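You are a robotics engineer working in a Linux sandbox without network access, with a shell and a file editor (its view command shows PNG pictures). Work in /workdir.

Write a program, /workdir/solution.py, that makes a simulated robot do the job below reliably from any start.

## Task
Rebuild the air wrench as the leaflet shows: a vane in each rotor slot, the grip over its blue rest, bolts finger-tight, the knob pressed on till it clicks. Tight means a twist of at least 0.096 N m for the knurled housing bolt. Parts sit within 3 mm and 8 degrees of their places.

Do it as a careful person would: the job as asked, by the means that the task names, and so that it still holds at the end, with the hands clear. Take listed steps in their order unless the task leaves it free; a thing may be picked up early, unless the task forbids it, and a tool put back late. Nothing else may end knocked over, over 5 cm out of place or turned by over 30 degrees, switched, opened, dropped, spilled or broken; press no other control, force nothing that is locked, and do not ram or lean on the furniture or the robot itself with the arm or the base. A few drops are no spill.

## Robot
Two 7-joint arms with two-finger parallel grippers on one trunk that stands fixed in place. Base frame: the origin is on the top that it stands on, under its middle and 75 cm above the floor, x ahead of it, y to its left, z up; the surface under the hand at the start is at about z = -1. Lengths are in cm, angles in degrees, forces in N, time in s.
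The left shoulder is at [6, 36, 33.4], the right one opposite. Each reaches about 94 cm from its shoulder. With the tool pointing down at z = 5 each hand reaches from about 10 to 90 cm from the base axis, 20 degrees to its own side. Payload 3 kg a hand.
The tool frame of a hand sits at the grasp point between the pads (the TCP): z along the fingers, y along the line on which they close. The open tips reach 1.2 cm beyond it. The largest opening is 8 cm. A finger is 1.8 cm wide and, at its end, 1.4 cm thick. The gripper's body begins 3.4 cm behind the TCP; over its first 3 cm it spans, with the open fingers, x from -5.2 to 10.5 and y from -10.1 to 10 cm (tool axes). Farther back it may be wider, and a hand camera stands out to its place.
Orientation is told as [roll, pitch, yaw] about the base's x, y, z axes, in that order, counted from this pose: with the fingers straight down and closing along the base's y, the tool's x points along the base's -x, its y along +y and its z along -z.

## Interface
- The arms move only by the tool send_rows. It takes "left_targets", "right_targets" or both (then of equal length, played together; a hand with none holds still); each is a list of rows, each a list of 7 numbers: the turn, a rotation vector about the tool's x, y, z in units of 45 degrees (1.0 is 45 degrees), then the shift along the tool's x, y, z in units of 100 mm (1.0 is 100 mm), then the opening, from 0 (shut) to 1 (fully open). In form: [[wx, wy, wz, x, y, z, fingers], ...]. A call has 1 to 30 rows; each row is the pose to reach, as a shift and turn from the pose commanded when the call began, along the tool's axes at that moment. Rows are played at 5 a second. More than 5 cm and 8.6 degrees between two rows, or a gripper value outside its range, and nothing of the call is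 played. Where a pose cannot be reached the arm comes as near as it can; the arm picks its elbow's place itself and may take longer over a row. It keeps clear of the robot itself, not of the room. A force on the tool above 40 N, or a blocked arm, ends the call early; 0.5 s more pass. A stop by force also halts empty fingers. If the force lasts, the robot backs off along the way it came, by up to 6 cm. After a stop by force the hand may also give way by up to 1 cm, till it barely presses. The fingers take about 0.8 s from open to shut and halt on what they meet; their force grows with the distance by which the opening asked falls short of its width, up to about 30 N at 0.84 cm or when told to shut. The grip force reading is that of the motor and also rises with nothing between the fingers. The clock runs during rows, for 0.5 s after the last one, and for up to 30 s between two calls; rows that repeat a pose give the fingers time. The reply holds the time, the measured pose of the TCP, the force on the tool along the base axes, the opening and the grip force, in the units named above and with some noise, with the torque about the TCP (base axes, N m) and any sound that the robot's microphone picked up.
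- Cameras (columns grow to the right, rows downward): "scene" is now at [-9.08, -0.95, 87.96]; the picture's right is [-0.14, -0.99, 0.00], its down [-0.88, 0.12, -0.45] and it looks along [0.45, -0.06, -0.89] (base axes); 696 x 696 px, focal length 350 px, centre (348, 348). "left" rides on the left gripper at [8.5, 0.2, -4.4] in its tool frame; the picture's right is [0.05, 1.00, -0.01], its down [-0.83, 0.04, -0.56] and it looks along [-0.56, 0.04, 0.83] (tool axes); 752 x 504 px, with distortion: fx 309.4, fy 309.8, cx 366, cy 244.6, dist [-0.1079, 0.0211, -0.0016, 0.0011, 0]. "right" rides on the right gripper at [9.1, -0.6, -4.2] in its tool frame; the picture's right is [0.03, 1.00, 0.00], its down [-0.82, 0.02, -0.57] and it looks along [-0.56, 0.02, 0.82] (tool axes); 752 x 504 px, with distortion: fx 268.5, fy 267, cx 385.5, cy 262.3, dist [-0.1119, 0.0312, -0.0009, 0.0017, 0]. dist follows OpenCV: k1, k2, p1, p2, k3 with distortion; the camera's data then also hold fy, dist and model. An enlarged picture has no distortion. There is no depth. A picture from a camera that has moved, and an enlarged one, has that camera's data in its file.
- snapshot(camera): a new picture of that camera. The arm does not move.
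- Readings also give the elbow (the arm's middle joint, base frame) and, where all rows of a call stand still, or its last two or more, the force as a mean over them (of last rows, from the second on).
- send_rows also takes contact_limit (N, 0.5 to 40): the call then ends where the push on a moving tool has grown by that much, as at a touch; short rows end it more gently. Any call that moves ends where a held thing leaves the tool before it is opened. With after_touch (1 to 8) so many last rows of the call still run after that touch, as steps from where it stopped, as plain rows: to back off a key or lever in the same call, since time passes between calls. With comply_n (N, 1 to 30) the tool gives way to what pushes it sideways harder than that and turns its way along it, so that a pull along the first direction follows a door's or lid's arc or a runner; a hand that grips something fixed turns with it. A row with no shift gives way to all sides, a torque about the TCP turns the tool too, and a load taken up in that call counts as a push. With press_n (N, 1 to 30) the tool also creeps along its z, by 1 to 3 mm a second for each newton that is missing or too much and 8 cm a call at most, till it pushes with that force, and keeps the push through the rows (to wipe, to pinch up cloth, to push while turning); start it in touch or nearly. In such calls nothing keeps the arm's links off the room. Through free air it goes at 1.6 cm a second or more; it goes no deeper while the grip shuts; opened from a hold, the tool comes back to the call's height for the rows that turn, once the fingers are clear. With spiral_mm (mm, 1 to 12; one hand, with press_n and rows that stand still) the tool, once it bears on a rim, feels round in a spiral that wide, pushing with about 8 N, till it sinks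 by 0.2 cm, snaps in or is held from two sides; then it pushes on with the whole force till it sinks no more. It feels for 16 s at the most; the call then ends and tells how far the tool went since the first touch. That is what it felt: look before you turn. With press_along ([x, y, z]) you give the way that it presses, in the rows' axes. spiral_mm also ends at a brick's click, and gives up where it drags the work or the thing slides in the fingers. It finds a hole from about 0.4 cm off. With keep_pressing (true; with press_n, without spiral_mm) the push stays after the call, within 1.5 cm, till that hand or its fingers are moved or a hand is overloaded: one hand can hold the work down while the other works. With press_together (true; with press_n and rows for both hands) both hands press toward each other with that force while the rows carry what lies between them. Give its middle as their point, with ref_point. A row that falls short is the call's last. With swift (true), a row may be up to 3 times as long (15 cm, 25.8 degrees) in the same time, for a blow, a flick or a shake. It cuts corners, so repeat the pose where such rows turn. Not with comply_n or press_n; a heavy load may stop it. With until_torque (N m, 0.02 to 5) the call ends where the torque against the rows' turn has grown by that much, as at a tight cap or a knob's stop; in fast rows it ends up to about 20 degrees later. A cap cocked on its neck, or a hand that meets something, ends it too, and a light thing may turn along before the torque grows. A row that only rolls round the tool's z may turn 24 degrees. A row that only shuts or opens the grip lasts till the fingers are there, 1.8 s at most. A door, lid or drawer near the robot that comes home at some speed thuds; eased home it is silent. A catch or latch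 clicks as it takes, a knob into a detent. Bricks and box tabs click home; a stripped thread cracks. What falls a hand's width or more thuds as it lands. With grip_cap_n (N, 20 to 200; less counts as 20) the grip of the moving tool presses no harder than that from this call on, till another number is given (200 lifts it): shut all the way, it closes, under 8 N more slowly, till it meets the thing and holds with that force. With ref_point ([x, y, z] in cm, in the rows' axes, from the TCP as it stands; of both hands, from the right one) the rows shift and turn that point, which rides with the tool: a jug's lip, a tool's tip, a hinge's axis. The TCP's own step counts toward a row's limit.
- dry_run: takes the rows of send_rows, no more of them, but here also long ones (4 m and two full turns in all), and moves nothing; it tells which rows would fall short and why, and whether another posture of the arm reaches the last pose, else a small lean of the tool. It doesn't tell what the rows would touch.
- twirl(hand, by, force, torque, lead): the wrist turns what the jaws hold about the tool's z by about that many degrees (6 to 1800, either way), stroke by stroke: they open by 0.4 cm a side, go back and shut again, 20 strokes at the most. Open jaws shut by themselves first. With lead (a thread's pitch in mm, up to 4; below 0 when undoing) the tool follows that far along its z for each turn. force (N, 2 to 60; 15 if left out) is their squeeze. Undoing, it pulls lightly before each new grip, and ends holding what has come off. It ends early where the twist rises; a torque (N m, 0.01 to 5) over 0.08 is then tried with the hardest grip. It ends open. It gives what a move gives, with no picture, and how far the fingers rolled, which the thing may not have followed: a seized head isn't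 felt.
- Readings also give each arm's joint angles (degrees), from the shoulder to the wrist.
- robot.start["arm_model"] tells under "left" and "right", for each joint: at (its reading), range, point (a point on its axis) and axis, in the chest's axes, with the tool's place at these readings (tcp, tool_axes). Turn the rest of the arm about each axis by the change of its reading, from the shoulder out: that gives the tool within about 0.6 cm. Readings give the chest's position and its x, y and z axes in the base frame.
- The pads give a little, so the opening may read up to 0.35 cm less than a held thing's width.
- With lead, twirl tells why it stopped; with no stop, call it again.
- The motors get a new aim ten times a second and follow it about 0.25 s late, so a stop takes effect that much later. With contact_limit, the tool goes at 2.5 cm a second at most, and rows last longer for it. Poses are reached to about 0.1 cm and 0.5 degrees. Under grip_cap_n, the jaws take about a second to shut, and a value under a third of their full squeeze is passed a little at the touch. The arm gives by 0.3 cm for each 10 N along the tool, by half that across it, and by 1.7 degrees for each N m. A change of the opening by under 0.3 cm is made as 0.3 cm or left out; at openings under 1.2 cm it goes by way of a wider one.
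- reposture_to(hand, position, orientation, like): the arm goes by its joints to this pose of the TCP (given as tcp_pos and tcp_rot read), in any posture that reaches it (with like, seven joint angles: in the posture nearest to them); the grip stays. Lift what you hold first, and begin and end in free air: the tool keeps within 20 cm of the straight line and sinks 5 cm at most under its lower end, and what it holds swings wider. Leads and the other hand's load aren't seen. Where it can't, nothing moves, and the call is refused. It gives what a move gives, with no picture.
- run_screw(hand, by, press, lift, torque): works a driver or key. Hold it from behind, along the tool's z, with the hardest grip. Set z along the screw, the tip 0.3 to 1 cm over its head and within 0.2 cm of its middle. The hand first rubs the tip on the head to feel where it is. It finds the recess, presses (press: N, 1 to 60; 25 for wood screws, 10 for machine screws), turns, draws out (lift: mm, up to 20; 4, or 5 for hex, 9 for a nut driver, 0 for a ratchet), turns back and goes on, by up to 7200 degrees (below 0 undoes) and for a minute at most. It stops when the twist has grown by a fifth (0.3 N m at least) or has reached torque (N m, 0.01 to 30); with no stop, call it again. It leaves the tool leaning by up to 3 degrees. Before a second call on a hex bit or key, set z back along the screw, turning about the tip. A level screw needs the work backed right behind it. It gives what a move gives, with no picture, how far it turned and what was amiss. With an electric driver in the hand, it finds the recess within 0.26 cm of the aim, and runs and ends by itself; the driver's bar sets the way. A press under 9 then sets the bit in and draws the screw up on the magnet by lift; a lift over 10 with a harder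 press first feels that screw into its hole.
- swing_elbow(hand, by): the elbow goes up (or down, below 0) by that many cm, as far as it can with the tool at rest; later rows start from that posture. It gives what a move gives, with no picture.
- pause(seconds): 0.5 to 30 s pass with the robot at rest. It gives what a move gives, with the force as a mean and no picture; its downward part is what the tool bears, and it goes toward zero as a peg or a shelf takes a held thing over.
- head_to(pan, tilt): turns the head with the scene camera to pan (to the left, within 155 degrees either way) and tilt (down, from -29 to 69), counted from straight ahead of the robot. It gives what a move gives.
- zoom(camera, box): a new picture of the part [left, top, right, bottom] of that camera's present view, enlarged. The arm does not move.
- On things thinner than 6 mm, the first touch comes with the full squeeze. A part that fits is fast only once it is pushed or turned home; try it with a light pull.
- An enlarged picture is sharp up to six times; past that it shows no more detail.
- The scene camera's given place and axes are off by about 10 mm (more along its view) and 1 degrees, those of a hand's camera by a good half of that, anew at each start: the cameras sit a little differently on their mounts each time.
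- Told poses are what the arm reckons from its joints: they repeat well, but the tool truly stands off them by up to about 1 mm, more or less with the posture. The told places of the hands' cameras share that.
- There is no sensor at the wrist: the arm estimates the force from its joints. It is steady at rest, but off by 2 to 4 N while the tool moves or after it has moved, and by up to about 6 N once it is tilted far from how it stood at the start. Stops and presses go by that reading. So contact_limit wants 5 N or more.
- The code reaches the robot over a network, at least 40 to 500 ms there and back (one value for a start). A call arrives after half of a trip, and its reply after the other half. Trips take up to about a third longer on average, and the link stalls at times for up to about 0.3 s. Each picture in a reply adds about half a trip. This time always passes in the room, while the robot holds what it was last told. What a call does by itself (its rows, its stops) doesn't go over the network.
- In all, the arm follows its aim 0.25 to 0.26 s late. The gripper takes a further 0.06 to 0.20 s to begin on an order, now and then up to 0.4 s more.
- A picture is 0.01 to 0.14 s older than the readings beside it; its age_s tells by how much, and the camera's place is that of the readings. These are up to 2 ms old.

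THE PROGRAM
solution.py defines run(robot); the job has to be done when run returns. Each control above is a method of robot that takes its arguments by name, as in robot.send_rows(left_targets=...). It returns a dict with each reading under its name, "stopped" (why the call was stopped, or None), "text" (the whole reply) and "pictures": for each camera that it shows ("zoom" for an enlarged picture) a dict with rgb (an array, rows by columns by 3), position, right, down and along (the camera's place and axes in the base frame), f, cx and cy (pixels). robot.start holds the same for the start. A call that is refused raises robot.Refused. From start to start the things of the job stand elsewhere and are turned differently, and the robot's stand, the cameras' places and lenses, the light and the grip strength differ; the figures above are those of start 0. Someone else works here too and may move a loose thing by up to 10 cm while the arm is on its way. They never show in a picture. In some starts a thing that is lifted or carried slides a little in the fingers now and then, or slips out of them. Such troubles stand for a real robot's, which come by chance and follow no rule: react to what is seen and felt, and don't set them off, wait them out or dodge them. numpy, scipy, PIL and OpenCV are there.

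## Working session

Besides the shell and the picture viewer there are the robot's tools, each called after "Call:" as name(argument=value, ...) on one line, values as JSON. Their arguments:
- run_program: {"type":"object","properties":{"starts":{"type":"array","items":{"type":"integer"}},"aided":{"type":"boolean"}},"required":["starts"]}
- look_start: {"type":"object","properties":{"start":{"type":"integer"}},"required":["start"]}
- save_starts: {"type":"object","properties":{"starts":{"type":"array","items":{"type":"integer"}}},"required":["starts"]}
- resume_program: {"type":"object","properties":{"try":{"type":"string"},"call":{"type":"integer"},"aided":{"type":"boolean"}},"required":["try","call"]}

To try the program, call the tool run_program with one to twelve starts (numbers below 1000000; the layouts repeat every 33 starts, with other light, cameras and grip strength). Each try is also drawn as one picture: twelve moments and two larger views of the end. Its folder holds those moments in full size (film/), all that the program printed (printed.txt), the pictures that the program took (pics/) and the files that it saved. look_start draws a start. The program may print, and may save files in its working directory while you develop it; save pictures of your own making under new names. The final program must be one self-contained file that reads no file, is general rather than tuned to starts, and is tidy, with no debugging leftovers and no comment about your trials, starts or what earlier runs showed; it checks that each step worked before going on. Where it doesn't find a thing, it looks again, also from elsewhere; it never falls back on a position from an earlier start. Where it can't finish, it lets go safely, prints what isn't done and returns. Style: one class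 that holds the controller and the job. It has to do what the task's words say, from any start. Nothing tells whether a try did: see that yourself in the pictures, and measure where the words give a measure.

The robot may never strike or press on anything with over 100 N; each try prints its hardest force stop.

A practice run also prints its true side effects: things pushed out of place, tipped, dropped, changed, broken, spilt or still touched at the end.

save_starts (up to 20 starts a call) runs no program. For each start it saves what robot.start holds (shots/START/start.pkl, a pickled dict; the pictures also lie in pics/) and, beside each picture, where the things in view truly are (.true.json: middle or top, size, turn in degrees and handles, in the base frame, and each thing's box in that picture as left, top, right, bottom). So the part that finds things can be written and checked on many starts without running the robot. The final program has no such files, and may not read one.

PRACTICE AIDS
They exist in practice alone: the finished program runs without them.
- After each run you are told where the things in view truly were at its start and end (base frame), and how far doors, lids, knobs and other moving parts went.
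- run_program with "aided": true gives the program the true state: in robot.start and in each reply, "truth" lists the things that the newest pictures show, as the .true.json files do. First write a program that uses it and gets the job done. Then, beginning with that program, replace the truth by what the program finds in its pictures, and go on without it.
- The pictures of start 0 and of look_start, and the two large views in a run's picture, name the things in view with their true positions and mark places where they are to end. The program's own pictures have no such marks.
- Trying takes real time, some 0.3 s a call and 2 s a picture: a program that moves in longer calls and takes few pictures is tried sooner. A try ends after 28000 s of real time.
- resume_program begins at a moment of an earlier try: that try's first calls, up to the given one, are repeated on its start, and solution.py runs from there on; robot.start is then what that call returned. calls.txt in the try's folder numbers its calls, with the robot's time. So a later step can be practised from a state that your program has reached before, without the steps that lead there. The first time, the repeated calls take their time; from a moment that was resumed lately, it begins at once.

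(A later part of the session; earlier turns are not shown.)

```bash
cd /workdir; cat src/d_robot.py
```

```text
# ---------------------------------------------------------------- the robot at work

ORDER = [BEARING, PIN, FRONT, ROTOR, CYLINDER, *[VANE] * 6, REAR, BEARING, HOUSING, COVER, *[BOLT] * 3, KNOB]
TOUCH, DRAG = 7, 4
GIVE, OUTWARD_GIVE = 0.04, 0.014
WIGGLES = 4, 4, 10, 17, 24
BOLT_LEAD, BOLT_TWISTS = 0.8, (0.16, 0.13)
PARKING = (20, 20, -12, 20, 65, -12, 20) * 2


class Mechanic:
    def __init__(self, robot):
        self.robot = robot
        self.reading = robot.start
        self.head = Record(name='scene', lens=robot.start['pictures']['scene'], mount=Record(pose=np.eye(4)))
        self.hands = []
        for name, side in (('right', -1), ('left', 1)):
            hand = Record(name=name, side=side, shoulder=np.array([6, 36 * side, 33.4]), gap=8.0, load=None, post=None,
                          lens=robot.start['pictures'][name], mount=Record(pose=np.eye(4)))
            hand.aim = self.measured(hand)
            hand.bracket = inv(hand.aim) @ camera_pose(hand.lens)
            self.hands.append(hand)
        self.bench = -0.5
        self.leaflet = self.nose = self.wood = self.first_view = self.at_seat = None
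        self.spare, self.placed, self.lost, self.refuted, self.tight = [], [], [], [], []
        self.holders, self.tried_ways, self.tried_posts, self.tried_starts, self.tried_drags = [], [], [], [], []
        self.clicked, self.parking = False, PARKING[0]

    # ------------------------------------------------------------ moving

    def other(self, hand):
        return self.hands[hand is self.hands[0]]

    def measured(self, hand):
        roll, pitch, yaw = self.reading[hand.name + '_tcp_rot']
        return pose(*self.reading[hand.name + '_tcp_pos'], yaw, pitch, roll)

    def rows(self, hand, poses):
        steps = inv(hand.aim) @ np.array(poses)
        turns = turn_of(steps)
        for before, turn in zip(turns, turns[1:]):
            if norm(turn - before) > 180:
                turn -= 360 * unit(turn)
        rows = np.c_[turns * TOOL_AXES / 45, steps[:, :3, 3] * TOOL_AXES / 10, [hand.gap / 8] * len(steps)]
        return {hand.name + '_targets': rows.tolist()}

    def send(self, hand, poses, **options):
        self.reading = self.robot.send_rows(**self.rows(hand, poses), **options)
        hand.aim = self.measured(hand) if self.reading['stopped'] else poses[-1]
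        hand.post = None
        self.clicked |= any(sound in str(self.reading.get('heard')) for sound in ('snap', 'click'))

    def move(self, hand, *goals, pace=4.0, gap=None, **options):
        """Goes through the goals in straight lines, `pace` cm a row. Tells whether it went unstopped."""
        hand.gap = hand.gap if gap is None else min(gap, 8.0)
        poses, at = [], hand.aim
        for goal in goals:
            step = inv(at) @ goal
            count = int(max(norm(step[:3, 3]) / pace, norm(turn_of(step)) / min(8, 4 * pace))) + 1
            poses += [between(at, goal, (k + 1) / count) for k in range(count)]
            at = goal
        poses.append(at)
        for chunk in np.array_split(poses, len(poses) // 21 + 1):
            self.send(hand, chunk, **options)
            now = self.measured(hand)
            lag = inv(hand.aim) @ now
            if self.reading['stopped'] or 'leant on' in self.reading['text'] or norm(lag[:3, 3]) > 0.8 or norm(turn_of(lag)) > 3:
                hand.aim = now
                return False
        hand.aim = between(hand.aim, now, 0.5 if norm(lag[:3, 3]) < 0.2 else 1)
        return True

    def steady(self, hand, goal, tip):
        """Brings the hand to the goal so that a point that it carries is exactly in place.

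        The arm leaves out very small steps, so it is sent a little away and back.
        """
        self.move(hand, goal, pace=1)
        for allowed in np.linspace(0.025, 0.06, 8):
            if miss(self.measured(hand), goal, tip) < allowed:
                break
            self.move(hand, pose(0.2, 0.2, 0.3) @ goal @ pose(yaw=0.8, pitch=0.8, roll=0.8), goal)

    def push(self, hand, goal, force, step=0.2, wiggles=(), beyond=0.0):
        """Feels its way down to the goal, or that far beyond it, with that force at most. Tells how far above the goal it ends.

        The arm is springy, so its lag tells the force. Under load it also gives outward, which the aim makes up for.
        Where it is held up, it goes round in a small circle at each of the loads in `wiggles`.
        """
        start, inward, circles = hand.aim, unit(hand.shoulder[:2] - goal[:2, 3]), 0
        depth, sunk, gone = start[2, 3] - goal[2, 3], 0.0, 0.0
        idle = self.reading[hand.name + '_ft_force'][2]
        while gone < depth + beyond - 0.06:
            load = max((sunk - gone) / GIVE - 1, self.reading[hand.name + '_ft_force'][2] - idle - 5, 0)
            if circles < len(wiggles) and load > wiggles[circles] and gone < depth - 0.2:
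                aim, centre, radius = hand.aim, pose(*hand.aim[:3, 3]), 0.2 if circles else 0.12
                circling = [centre @ pose(*polar(radius, 90 * k), yaw=1.5 * (-1) ** k) @ inv(centre) @ aim for k in range(9)]
                self.send(hand, [*np.repeat(circling, 2, 0), aim, aim])
                circles += 1
            elif load < force - 1:
                sunk += np.clip(min(depth + beyond - gone, (force - load) * GIVE + 0.1), 0.1,
                                step if load < 8 and gone < depth - 1 else min(step, 0.16))
                aim = pose(*inward * load * OUTWARD_GIVE) @ between(start, goal, min(gone + step, depth) / depth)
                aim[2, 3] = start[2, 3] - sunk
                self.send(hand, [aim, aim])
            else:
                break
            gone = start[2, 3] - self.measured(hand)[2, 3]
            if self.reading['stopped']:
                return depth - gone
            if self.reading.get('heard'):
                break
        if sunk - gone > 0.12:
            self.send(hand, [between(start, goal, gone / depth)] * 2)
        return depth - gone

    def known(self):
        return [self.nose, *self.holders, *self.placed, *self.spare] if self.nose else []

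    def relief(self, without=(), coming=()):
        """The heights of all that stands on the bench, widened by each of the margins."""
        heights = np.full(MAP_SIZE, self.bench + (11 if self.wood is None else 0), np.float32)
        x, y = np.indices(MAP_SIZE) * MAP_CELL + MAP_CORNER[:, None, None]
        from_arm = np.hypot(np.maximum(x - 6, 0), abs(y) - 36)
        heights[from_arm < 10.3] = 16
        heights[(x > 73) | (from_arm < 6.5) | ((x < 6) & (abs(y) < 5.5))] = WALL
        heights[(x < 16) & (abs(abs(y) - 36) < 10) & (heights < 0.2)] = 0.2
        if self.leaflet is not None:
            foot, other_foot = self.leaflet[:2]
            along = unit(other_foot - foot)
            side = (x - foot[0]) * along[0] + (y - foot[1]) * along[1]
            back = (x - foot[0]) * along[1] - (y - foot[1]) * along[0]
            under, depth = (side > 0.6) & (side < norm(other_foot - foot) - 0.6), norm(self.leaflet[4] - foot)
            heights[under] = np.maximum(heights[under], self.bench + 2.8 * np.minimum(back, depth - back)[under])
        if self.wood is not None:
            stamp(heights, self.wood)
        for part in [*self.known(), *coming]:
            if all(part is not gone for gone in without):
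                stamp(heights, skin(part))
        heights = cv2.morphologyEx(heights, cv2.MORPH_CLOSE, np.ones((3, 3)))
        return [grow(heights, margin / MAP_CELL) for margin in MARGINS]

    def routes(self, hand, start, goal, relief, load=None):
        """Lists of waypoints that go up, over or round all that is in the way, and down; the best first."""
        ends = []
        for H in (start, goal):
            x, y = H[:2, 3] - hand.shoulder[:2]
            about = wrist_state(hand, H)[2] + (H is hand.aim) * hand.side * (self.reading[hand.name + '_joint angles'][6] + 45) / 2
            ends.append([np.hypot(x, y), np.degrees(np.arctan2(y, x)), about + wrap(yaw_of(H) - about),
                         *turn_of(H @ pose(yaw=-yaw_of(H)))])
        bulk = [finger_points(1, 4.5, 8), PALM_POINTS]
        if load:
            bulk.append(apply(load.pose, load.part.kind.shape.skin))
        bulk, share = thinned(np.vstack(bulk), 1.1), np.linspace(0, 1, 41)
        things = np.where(relief[-1] < WALL, relief[-1], self.bench)
        radius, bearing = np.linspace(*ends, len(share)).T[:2]
        round_base = hand.shoulder[:2] + np.transpose(polar(radius, bearing))
        stride = 4 if norm(goal[:2, 3] - start[:2, 3]) + abs(ends[1][2] - ends[0][2]) / 5 > 40 else 8
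        routes = []
        for turning in (share, 2 * share, 2 * share - 1, 3 * share - 1):
            arc = np.array([twist((0, 0, 0), lean) @ pose(yaw=yaw) for _, _, yaw, *lean
                            in ends[0] + np.outer(np.clip(turning, 0, 1), np.subtract(ends[1], ends[0]))])
            for bulge in ((0, 0), (10, 0), (20, 0), (-10, 0), (0, -8 * hand.side), (0, 8 * hand.side)):
                arc[:, :2, 3], arc[:, 2, 3] = round_base + np.outer(np.sin(np.pi * share), bulge), 0
                walled = shortfall(relief[-1], arc, bulk) > WALL / 2
                needed = shortfall(things, arc, bulk) + (1.5 + load.sag if load else 2.5)
                needed = np.maximum(needed, 10 + arm_shortfall(things, hand, raised(arc, 10)))
                needed[[0, -1]] = np.maximum(needed[[0, -1]], (start[2, 3], goal[2, 3]))
                needed = maximum_filter1d(needed, 2 * stride - 1)
                arc[:, 2, 3] = np.minimum(np.maximum.accumulate(needed), np.maximum.accumulate(needed[::-1])[::-1])
                cost = (norm(np.diff(arc[:, :3, 3], axis=0), axis=1).sum() / 10 + arc[:, 2, 3].mean() / 5 + 3 * walled.sum()
                        + np.minimum(strain(hand, arc), 60).mean() + abs(turning - share).max() / 3)
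                routes.append((cost, [*arc[::stride].copy(), goal]))
        return [waypoints for _, waypoints in sorted(routes, key=lambda route: route[0])]

    def in_reach(self, hand, poses):
        return 'every row is in reach' in self.robot.dry_run(**self.rows(hand, poses))['text']

    def travel(self, hand, goal, gap=None):
        """Takes a hand to a goal, if there is a way that the arm can follow. Tells whether it got there."""
        load = hand.load
        for waypoints in self.routes(hand, hand.aim, goal, self.relief([load and load.part]), load)[:3]:
            if self.in_reach(hand, waypoints):
                if gap not in (None, hand.gap):
                    self.move(hand, waypoints[0])
                arrived = self.move(hand, waypoints[0], *waypoints[:-1], *waypoints[-2:], gap=gap, pace=3.5 if load else 4.5)
                if load:
                    self.check_grip(hand)
                return arrived
        return False

    def park(self, hand, unwind=False):
        """Takes a hand out of the way of the other one and of the scene camera. To unwind is to take an easy posture there."""
        goal = pose(*hand.shoulder[:2] + polar(47, self.parking * hand.side), 40, (self.parking - 20) * hand.side)
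        if not ((hand.post == 'parked' and not unwind) or self.travel(hand, goal, gap=None if hand.load else 8)) or unwind:
            self.move(hand, raised(hand.aim, max(0, 36 - hand.aim[2, 3])))
            self.reading = self.robot.reposture_to(hand=hand.name, position=goal[:3, 3].tolist(), orientation=[0, 0, float(yaw_of(goal))],
                                                   like=[-self.parking, -10, 0, 120, 0, 65, -20])
            hand.aim = self.measured(hand)
        hand.post = 'parked'

    # ------------------------------------------------------------ looking

    def enlarged(self, camera, corners, longest_f=np.inf):
        picture = self.robot.zoom(camera=camera.name, box=[int(c) for c in corners])['pictures']['zoom']
        scale = min(1.0, longest_f / picture['f'])
        rgb = cv2.resize(picture['rgb'], None, fx=scale, fy=scale, interpolation=cv2.INTER_AREA)
        centre = scale * picture['cx'] - 0.5, scale * picture['cy'] - 0.5
        return make_view(rgb, scale * picture['f'], centre, camera_pose(picture), camera.mount)

    def photo(self, hand, points):
        """An enlarged picture from a hand's camera that takes in the points."""
        lens = hand.lens
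        q = apply(inv(self.measured(hand) @ hand.bracket @ hand.mount.pose), points)
        rays = np.clip(q[:, :2] / np.maximum(q[:, 2:], 0.5), -1.2, 1.2)
        r2 = (rays ** 2).sum(1, keepdims=True)
        k1, k2 = lens.get('dist', (0, 0))[:2]
        uv = lens['f'] * rays * (1 + k1 * r2 + k2 * r2 ** 2) + (lens['cx'], lens['cy'])
        full = np.array(lens['rgb'].shape[1::-1])
        uv = np.clip(uv, 0, full)
        size = full * np.clip(1.1 * (np.ptp(uv, axis=0) / full).max(), 1 / 6, 0.8)
        corner = np.clip((uv.min(0) + uv.max(0) - size) / 2, 0, full - size)
        return self.enlarged(hand, [*corner, *corner + size], 55 * q[:, 2].mean())

    def overview(self):
        """A sharp picture of the whole bench from the scene camera."""
        for hand in self.hands:
            self.park(hand)
        lens = self.head.lens
        f, centre, size = lens['f'], np.array([lens['cx'], lens['cy']] * 2), len(lens['rgb'])
        return stitch([self.enlarged(self.head, np.clip(centre + f * np.array([u - 0.22, v - 0.22, u + 0.22, v + 0.22]), 0, size))
                       for v in (-0.13, 0.19) for u in (-0.57, -0.19, 0.19, 0.57)])

    def viewpoint(self, hand, point, yaw, slope, distance, tilt=None):
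        """The pose from which a hand's camera looks down at a point, along that yaw and slope."""
        H = pose(yaw=yaw, pitch=slope - 56 if tilt is None else tilt)
        H[:3, 3] = point - distance * pose(yaw=yaw, pitch=slope)[:3, 0] - H[:3, :3] @ hand.bracket[:3, 3]
        return H

    def go_to_first(self, hand, poses):
        """Takes an empty hand to the first of the poses that is free and in reach."""
        relief = self.relief()
        return any(np.isfinite(strain(hand, H)) and max(hand_shortfalls(relief, H, 8)[-1], arm_shortfall(relief[0], hand, H)) < 0
                   and self.travel(hand, H, gap=8) for H in poses)

    def watch(self, hand):
        """Posts a hand beside the wrench, to show from the side what the other one does."""
        if hand.post != 'watching':
            centre = apply(self.nose.pose, (0, 0, 5))
            posts = [self.viewpoint(hand, centre, -yaw * hand.side, 19, distance, tilt=-24)
                     for yaw in (110, 100, 120, 90, 130, 80) for distance in (42, 50, 58)]
            if not self.go_to_first(hand, posts):
                self.park(hand, unwind=True)
                self.go_to_first(hand, posts)
            hand.post = 'watching'

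    def calibrate(self, hand):
        """Finds how a camera truly sits on its hand, by looking at the nose from several sides."""
        nose, views, sightings = self.nose, [], []
        easy_yaw = wrist_state(hand, nose.pose)[2]
        rim = np.vstack([ring(4.5, 0), ring(4.5, -1)])
        for yaw, slope, distance in ((0, 56, 30), (-100, 56, 19), (-55, 82, 22), (0, 36, 22), (55, 82, 27), (105, 56, 19),
                                     (70, 40, 26), (-30, 70, 19), (-70, 42, 26)):
            if len(views) == 6:
                break
            if not self.go_to_first(hand, [self.viewpoint(hand, nose.pose[:3, 3], easy_yaw + yaw + turn, slope, distance)
                                           for turn in (0, 20, -20)]):
                continue
            around = apply(nose.pose, rim * (1.25 if views else 2.2))
            view = self.photo(hand, around)
            turns = [nose.pose @ pose(yaw=a) for a in (-3, 0, 3)]
            found = search([view], [patch(view, around)], NOSE, turns, 0.15, 2, play=1.5)
            if found:
                fit([view], found[:1], [loose(found[0], 1, 2)], 0.3)
            if found and found[0].support > 0.35:
                views.append(view)
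                sightings.append(found[0].pose)
                nose.pose = pose(*np.mean(sightings, 0)[:3, 3], yaw_of(sightings[0]))
        if len(views) < 4:
            raise LookupError('the nose could not be seen well enough')
        pixels = [project(view, apply(T, rim)) for view, T in zip(views, sightings)]
        rough = nose.pose

        def misses(x):
            hand.mount.pose, nose.pose = twist(x[:3], x[3:6]), rough @ pose(*x[6:])
            return np.concatenate([project(view, apply(nose.pose, rim)) - uv for view, uv in zip(views, pixels)]).ravel()
        misses(least_squares(misses, np.zeros(10), loss='soft_l1', f_scale=2).x)
        fit(views, [nose], [loose(hand.mount, 0.5, 1), loose(nose, 0.5, (0, 0, 1)),
                            *(loose(view.told, 0.02, 0.02) for view in views)], 0.15)
        self.bench = nose.pose[2, 3] - NOSE_HEIGHT

    def open_bench(self, view, fixtures_from=-np.inf):
        """The part of a picture that shows nothing known. The fixtures and the wrench count only from that height up."""
        mask = cv2.erode((view.rgb.max(2) > 0).astype(np.uint8), np.ones((9, 9))) > 0
        if view.mount is self.head.mount:
            v, u = 4 * np.indices(np.array(mask.shape) // 4) + 2
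            x, y, _ = on_plane(view, np.c_[u.ravel(), v.ravel()], self.bench).T.reshape(3, *u.shape)
            robot = ((x < 16.3) & (abs(abs(y) - 36) < 10.5)) | ((x < 9.8) & (abs(y) < 3.3)) | ((x < 5) & (abs(y) < 5.5))
            mask &= cv2.resize(((x < 75) & (abs(y) < 63) & ~robot).astype(np.uint8), mask.shape[::-1]) > 0
        else:
            for side in (-1, 1):
                mask &= ~patch(view, lattice(np.linspace(-4, 16.1, 9), side * np.linspace(25.8, 46.2, 9), (self.bench, 0)))
        if self.leaflet is not None:
            mask &= ~patch(view, np.linspace(self.leaflet[:, None], self.leaflet, 20).reshape(-1, 3))
        for part in self.known():
            points = skin(part)
            points = points[(points[:, 2] > self.bench + fixtures_from) | any(part is p for p in self.spare)]
            if len(points):
                mask &= ~outline(view, points)
        return mask

    def get_to_know_the_bench(self):
        self.reading = self.robot.head_to(pan=0, tilt=64)
        self.nose, self.wood, self.spare, self.holders = None, None, [], []
        for hand in self.hands:
            self.move(hand, raised(hand.aim, max(0, 36 - hand.aim[2, 3])))
        view = self.overview()
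        self.leaflet = find_leaflet(view, self.bench)
        found = search([view], [self.open_bench(view)], NOSE, all_turns(NOSE, NOSE.rests, self.bench), 0.15, 9)
        if not found or found[0].score < 0.25:
            raise LookupError('the nose was not found')
        self.nose = found[0]
        in_picture = self.nose.pose
        for hand in self.hands:
            self.calibrate(hand)
            self.park(hand)
        eye = view.told.pose
        self.head.mount.pose = inv(eye) @ pose(*self.nose.pose[:3, 3], yaw_of(self.nose.pose) - yaw_of(in_picture)) \
            @ pose(*-in_picture[:3, 3]) @ eye
        fit([view], [self.nose, make_part(BASE_PLATES, np.eye(4))], [loose(self.head.mount, 1.5, 1.5)], 1.5)
        self.leaflet = find_leaflet(view, self.bench)
        self.first_view = view
        self.take_stock(view)
        if len(self.holders) < 2:
            raise LookupError('a wooden holder was not found')
        for holder in self.holders:
            holder.pose = pose(*holder.pose[:2, 3], self.bench, yaw_of(holder.pose))
            self.scan_holder(holder)
        self.look_for(self.missing())

    def missing(self):
        wanted = ORDER[len(self.placed):]
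        for part in self.spare:
            wanted.remove(part.kind)
        return wanted

    def take_stock(self, view):
        """Finds from above the bigger parts that are still to go in. Returns the spots of those that are doubtful."""
        known = [part for part in self.spare if part.kind not in THIN]
        self.spare = [part for part in self.spare if part.kind in THIN]
        found = find_parts([view], [self.open_bench(view)], [k for k in self.missing() if k not in THIN], self.bench)
        for part in found:
            refuted = any(part.kind is p.kind and norm(middle(part) - middle(p)) < 1.5 for p in self.refuted)
            part.score *= not refuted and overlap(part, self.known() + found) < 0.08
        self.spare += [part for part in found if part.score > 0.42]
        for part in known:
            if part.kind in self.missing() and all(norm(middle(part) - middle(other)) > 2.5 for other in self.spare):
                self.spare.append(part)
        self.holders = self.holders or find_parts([view], [self.open_bench(view)], [RACK, BLOCK], self.bench)
        self.wood = find_wood(view, self.open_bench(view), self.bench)
        return [middle(part) for part in found if part.score <= 0.42 and part.kind in self.missing()]

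    def two_views(self, rooms, points):
        """Pictures from two new sides that show most of the points. Each room is a set of corner points to take in."""
        heights = self.relief()[0]
        posts = [(hand, self.viewpoint(hand, np.mean(rooms, (0, 1)), yaw, slope, 25))
                 for hand in self.hands for yaw in range(10, 360, 20) for slope in (56, 42, 68)[:2 + (len(rooms) == 1)]]
        posts.sort(key=lambda post: strain(*post) + self.trespass(*post) + 2 * sum(alike(post[1], H) for H in self.tried_posts)
                   + 12 * hidden(heights, (post[1] @ post[0].bracket)[:3, 3], points))
        views, sights = [], []
        for least, (hand, H) in ((least, post) for least in (0.75, 0.3) for post in posts):
            if len(views) < 2 and all(abs(H[:3, 1] @ sight) > least for sight in sights) and np.isfinite(strain(hand, H)):
                self.park(self.other(hand))
                if self.go_to_first(hand, [H]):
                    views.append(stitch([self.photo(hand, room) for room in rooms], 1200 if len(rooms) > 1 else 800))
                    sights.append(pose(yaw=yaw_of(H))[:3, 0])
                    self.tried_posts.append(H)
        return views

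    def scan_holder(self, holder):
        """Finds the thin parts that stand in a holder."""
        kinds, side, top = ([VANE], 1.5, 5.5) if holder.kind is RACK else ([BOLT, PIN], 3, 10.5)
        rooms = [apply(holder.pose, lattice((x - 5, x + 5), (-side, side), (2.5, top))) for x in (-8, 0, 8)]
        views = self.two_views(rooms, apply(holder.pose, lattice(range(-10, 11), 0, 4)))
        if views:
            masks = [self.open_bench(view, 3.2) for view in views]
            self.spare += find_parts(views, masks, [k for k in self.missing() if k in kinds], self.bench, holder)

    def scan_spot(self, spot, kinds):
        """Finds missing parts around a spot, however they lie."""
        centre, heights, known = np.array([*spot[:2], self.bench]), self.relief()[1], self.known()

        def likelihood(part):
            points, core = apply(part.pose, part.kind.shape.skin[::1 + len(part.kind.shape.skin) // 1500]), middle(part)
            floating, sunk = (points[:, 2] - heights[map_cells(points)]).min() > 0.6, points[:, 2].min() < self.bench - 0.6
            twin = any(p.kind is part.kind and norm(middle(p) - core) < 1 for p in known)
            if floating or sunk or twin or overlap(part, known) > 0.35:
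                return 0
            return 0.7 ** sum(p.kind is part.kind and abs(p.pose - part.pose)[:, 2:].max() < 0.5 for p in self.refuted)

        views = self.two_views([centre + lattice((-7, 7), (-7, 7), (0, 3))], centre + lattice(range(-2, 3), range(-2, 3), 1))
        for kind in {k.name: k for k in self.missing() if k in kinds}.values() if views else ():
            found = find_stray(views, [self.open_bench(view, np.inf) for view in views], kind, self.bench, likelihood)
            self.spare += [self.not_sunk(part) for part in found if part.score > 0.32]

    def not_sunk(self, part):
        part.pose = raised(part.pose, max(self.bench - 0.05 - skin(part)[:, 2].min(), 0) * (part.kind is not HOUSING))
        return part

    def look_for(self, kinds, all_over=False):
        """Searches for missing parts: from above, where things have changed, where they were, behind the arms, then all over."""
        def lacking():
            return [kind for kind in self.missing() if kind in kinds]

        if not lacking():
            return
        view = self.overview()
        spots = self.take_stock(view)
        last = [middle(part) for part in self.lost if part.kind in kinds][-1:]
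        if last:
            changes = odd_spots(view, self.open_bench(view, 1), self.bench, self.first_view)
            spots += changes[:1] + last + changes[1:3] + list(last + ring(6, 0)[::16])
        spots += [(x, y * side) for x, y in ((21, 42), (10, 52)) for side in (-1, 1)]
        spots += odd_spots(view, self.open_bench(view), self.bench)
        if all_over:
            spots += sorted(lattice(np.arange(8, 66, 11), np.arange(-55, 56, 11), 0), key=lambda s: norm(s - [*last, (35, 0, 0)][0]))
        for number, spot in enumerate(spots):
            for holder in self.holders if number % 8 == 0 else ():
                if any(kind in THIN and (kind is VANE) == (holder.kind is RACK) for kind in lacking()):
                    self.scan_holder(holder)
            if lacking():
                self.scan_spot(spot, kinds)
        self.wood = find_wood(view, self.open_bench(view), self.bench)
        if all_over and lacking():
            raise RuntimeError(f'a {kinds[0].name} cannot be found')

    def trespass(self, hand, H):
        """Grows as a hand goes past the wrench into the other arm's room."""
        return np.maximum((self.nose.pose[1, 3] - H[..., 1, 3]) * hand.side, 0) / 20
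```

```bash
cd /workdir; cat runs/049_start20/pics/000_scene.json; echo; cat runs/049_start20/printed.txt | head -20 | cut -c1-300; for s in 21 22 23 24 25 26; do cat runs/049_start$s/pics/000_scene.json | tr -d ' \n' | cut -c1-300; echo; done
```

```text
{"position": [-31.88, -152.61, 136.49], "right": [0.9124, -0.4093, 0.0], "down": [-0.2477, -0.5522, -0.7961], "along": [0.3258, 0.7264, -0.6052], "f": 956.1, "cx": 348.0, "cy": 348.0, "age_s": 0.036}
EXC
{"position":[-9.18,-0.72,87.86],"right":[-0.1049,-0.9945,0.0],"down":[-0.8936,0.0943,-0.4389],"along":[0.4365,-0.0461,-0.8985],"f":355.6,"cx":348.0,"cy":348.0,"age_s":0.107}

{"position":[-10.05,1.34,87.28],"right":[0.2204,-0.9754,0.0],"down":[-0.9107,-0.2057,-0.3581],"along":[0.3493,0.0789,-0.9337],"f":327.6,"cx":348.0,"cy":348.0,"age_s":0.025}

{"position":[-8.96,1.08,88.08],"right":[0.1531,-0.9882,0.0],"down":[-0.8737,-0.1353,-0.4673],"along":[0.4617,0.0715,-0.8841],"f":317.2,"cx":348.0,"cy":348.0,"age_s":0.089}

{"position":[-9.13,-0.18,87.86],"right":[-0.0266,-0.9996,0.0],"down":[-0.8975,0.0239,-0.4403],"along":[0.4402,-0.0117,-0.8978],"f":263.4,"cx":348.0,"cy":348.0,"age_s":0.032}

{"position":[-9.28,-0.15,87.73],"right":[-0.0209,-0.9998,0.0],"down":[-0.9058,0.019,-0.4233],"along":[0.4232,-0.0089,-0.906],"f":272.9,"cx":348.0,"cy":348.0,"age_s":0.025}

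{"position":[-9.8,-2.13,87.62],"right":[-0.3257,-0.9455,0.0],"down":[-0.8638,0.2976,-0.4066],"along":[0.3844,-0.1325,-0.9136],"f":292.2,"cx":348.0,"cy":348.0,"age_s":0.027}
```

View /workdir/runs/049_start20/pics/000_scene.png

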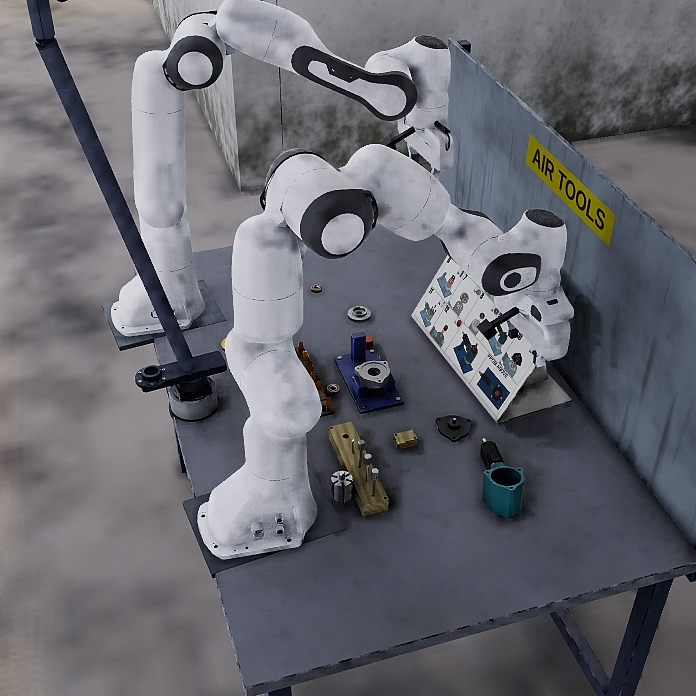

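View /workdir/runs/049_start20/film.png

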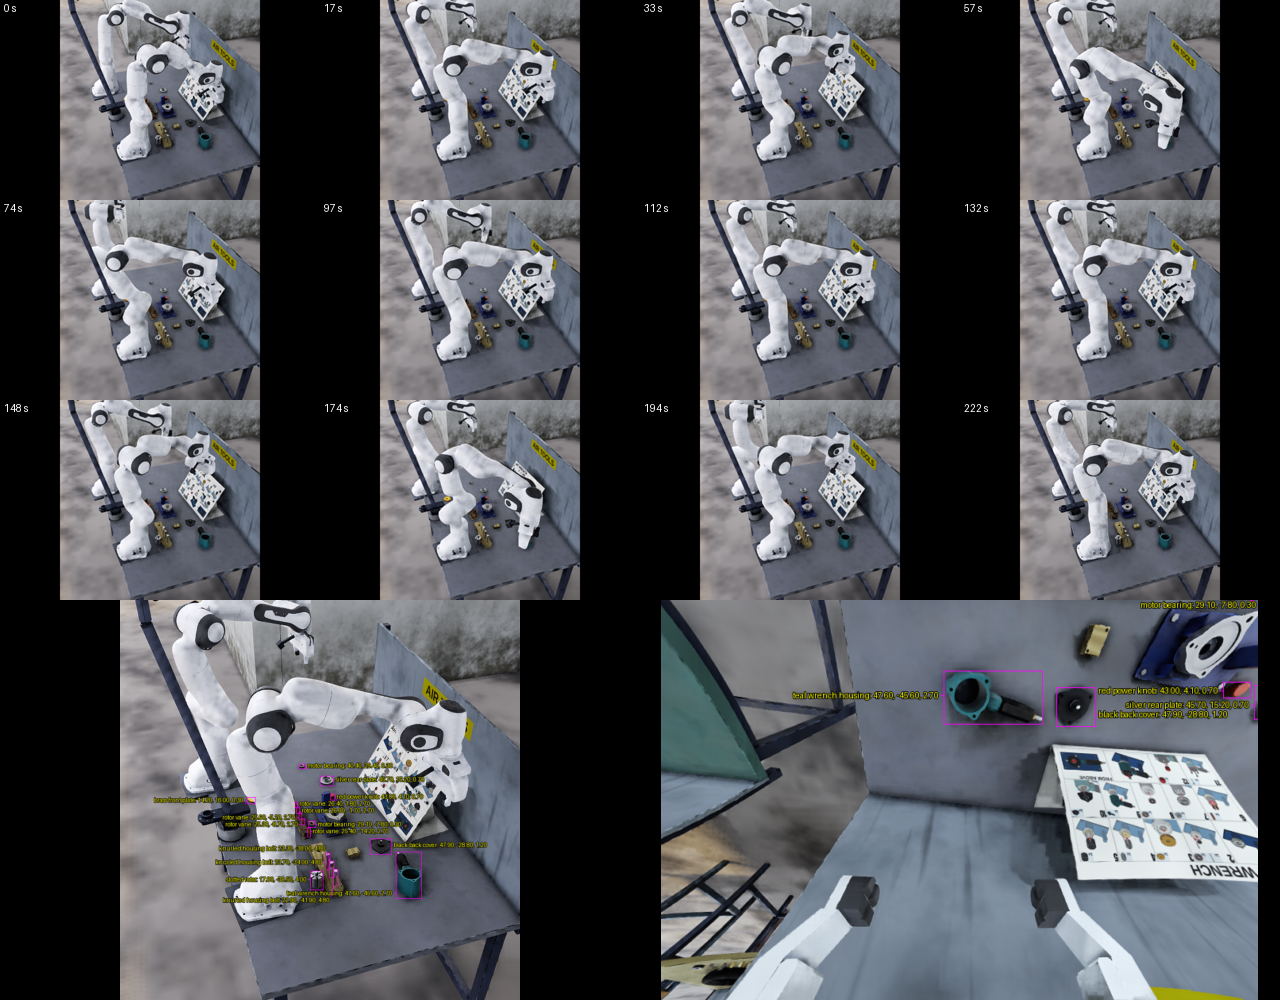

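Call:
save_starts(starts=[20,53,86,119,152,54,55,56,57,58,59,33,35,36,37,38,39,40,41,43])

```text
shots/20: start.pkl, pics/000_scene.true.json, pics/000_right.true.json, pics/000_left.true.json
shots/53: start.pkl, pics/000_scene.true.json, pics/000_right.true.json, pics/000_left.true.json
shots/86: start.pkl, pics/000_scene.true.json, pics/000_right.true.json, pics/000_left.true.json
shots/119: start.pkl, pics/000_scene.true.json, pics/000_right.true.json, pics/000_left.true.json
shots/152: start.pkl, pics/000_scene.true.json, pics/000_right.true.json, pics/000_left.true.json
shots/54: start.pkl, pics/000_scene.true.json, pics/000_right.true.json, pics/000_left.true.json
shots/55: start.pkl, pics/000_scene.true.json, pics/000_right.true.json, pics/000_left.true.json
shots/56: start.pkl, pics/000_scene.true.json, pics/000_right.true.json, pics/000_left.true.json
shots/57: start.pkl, pics/000_scene.true.json, pics/000_right.true.json, pics/000_left.true.json
shots/58: start.pkl, pics/000_scene.true.json, pics/000_right.true.json, pics/000_left.true.json
shots/59: start.pkl, pics/000_scene.true.json, pics/000_right.true.json, pics/000_left.true.json
shots/33: start.pkl, pics/000_scene.true.json, pics/000_right.true.json, pics/000_left.true.json
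shots/35: start.pkl, pics/000_scene.true.json, pics/000_right.true.json, pics/000_left.true.json
shots/36: start.pkl, pics/000_scene.true.json, pics/000_right.true.json, pics/000_left.true.json
shots/37: start.pkl, pics/000_scene.true.json, pics/000_right.true.json, pics/000_left.true.json
shots/38: start.pkl, pics/000_scene.true.json, pics/000_right.true.json, pics/000_left.true.json
shots/39: start.pkl, pics/000_scene.true.json, pics/000_right.true.json, pics/000_left.true.json
shots/40: start.pkl, pics/000_scene.true.json, pics/000_right.true.json, pics/000_left.true.json
shots/41: start.pkl, pics/000_scene.true.json, pics/000_right.true.json, pics/000_left.true.json
shots/43: start.pkl, pics/000_scene.true.json, pics/000_right.true.json, pics/000_left.true.json
```

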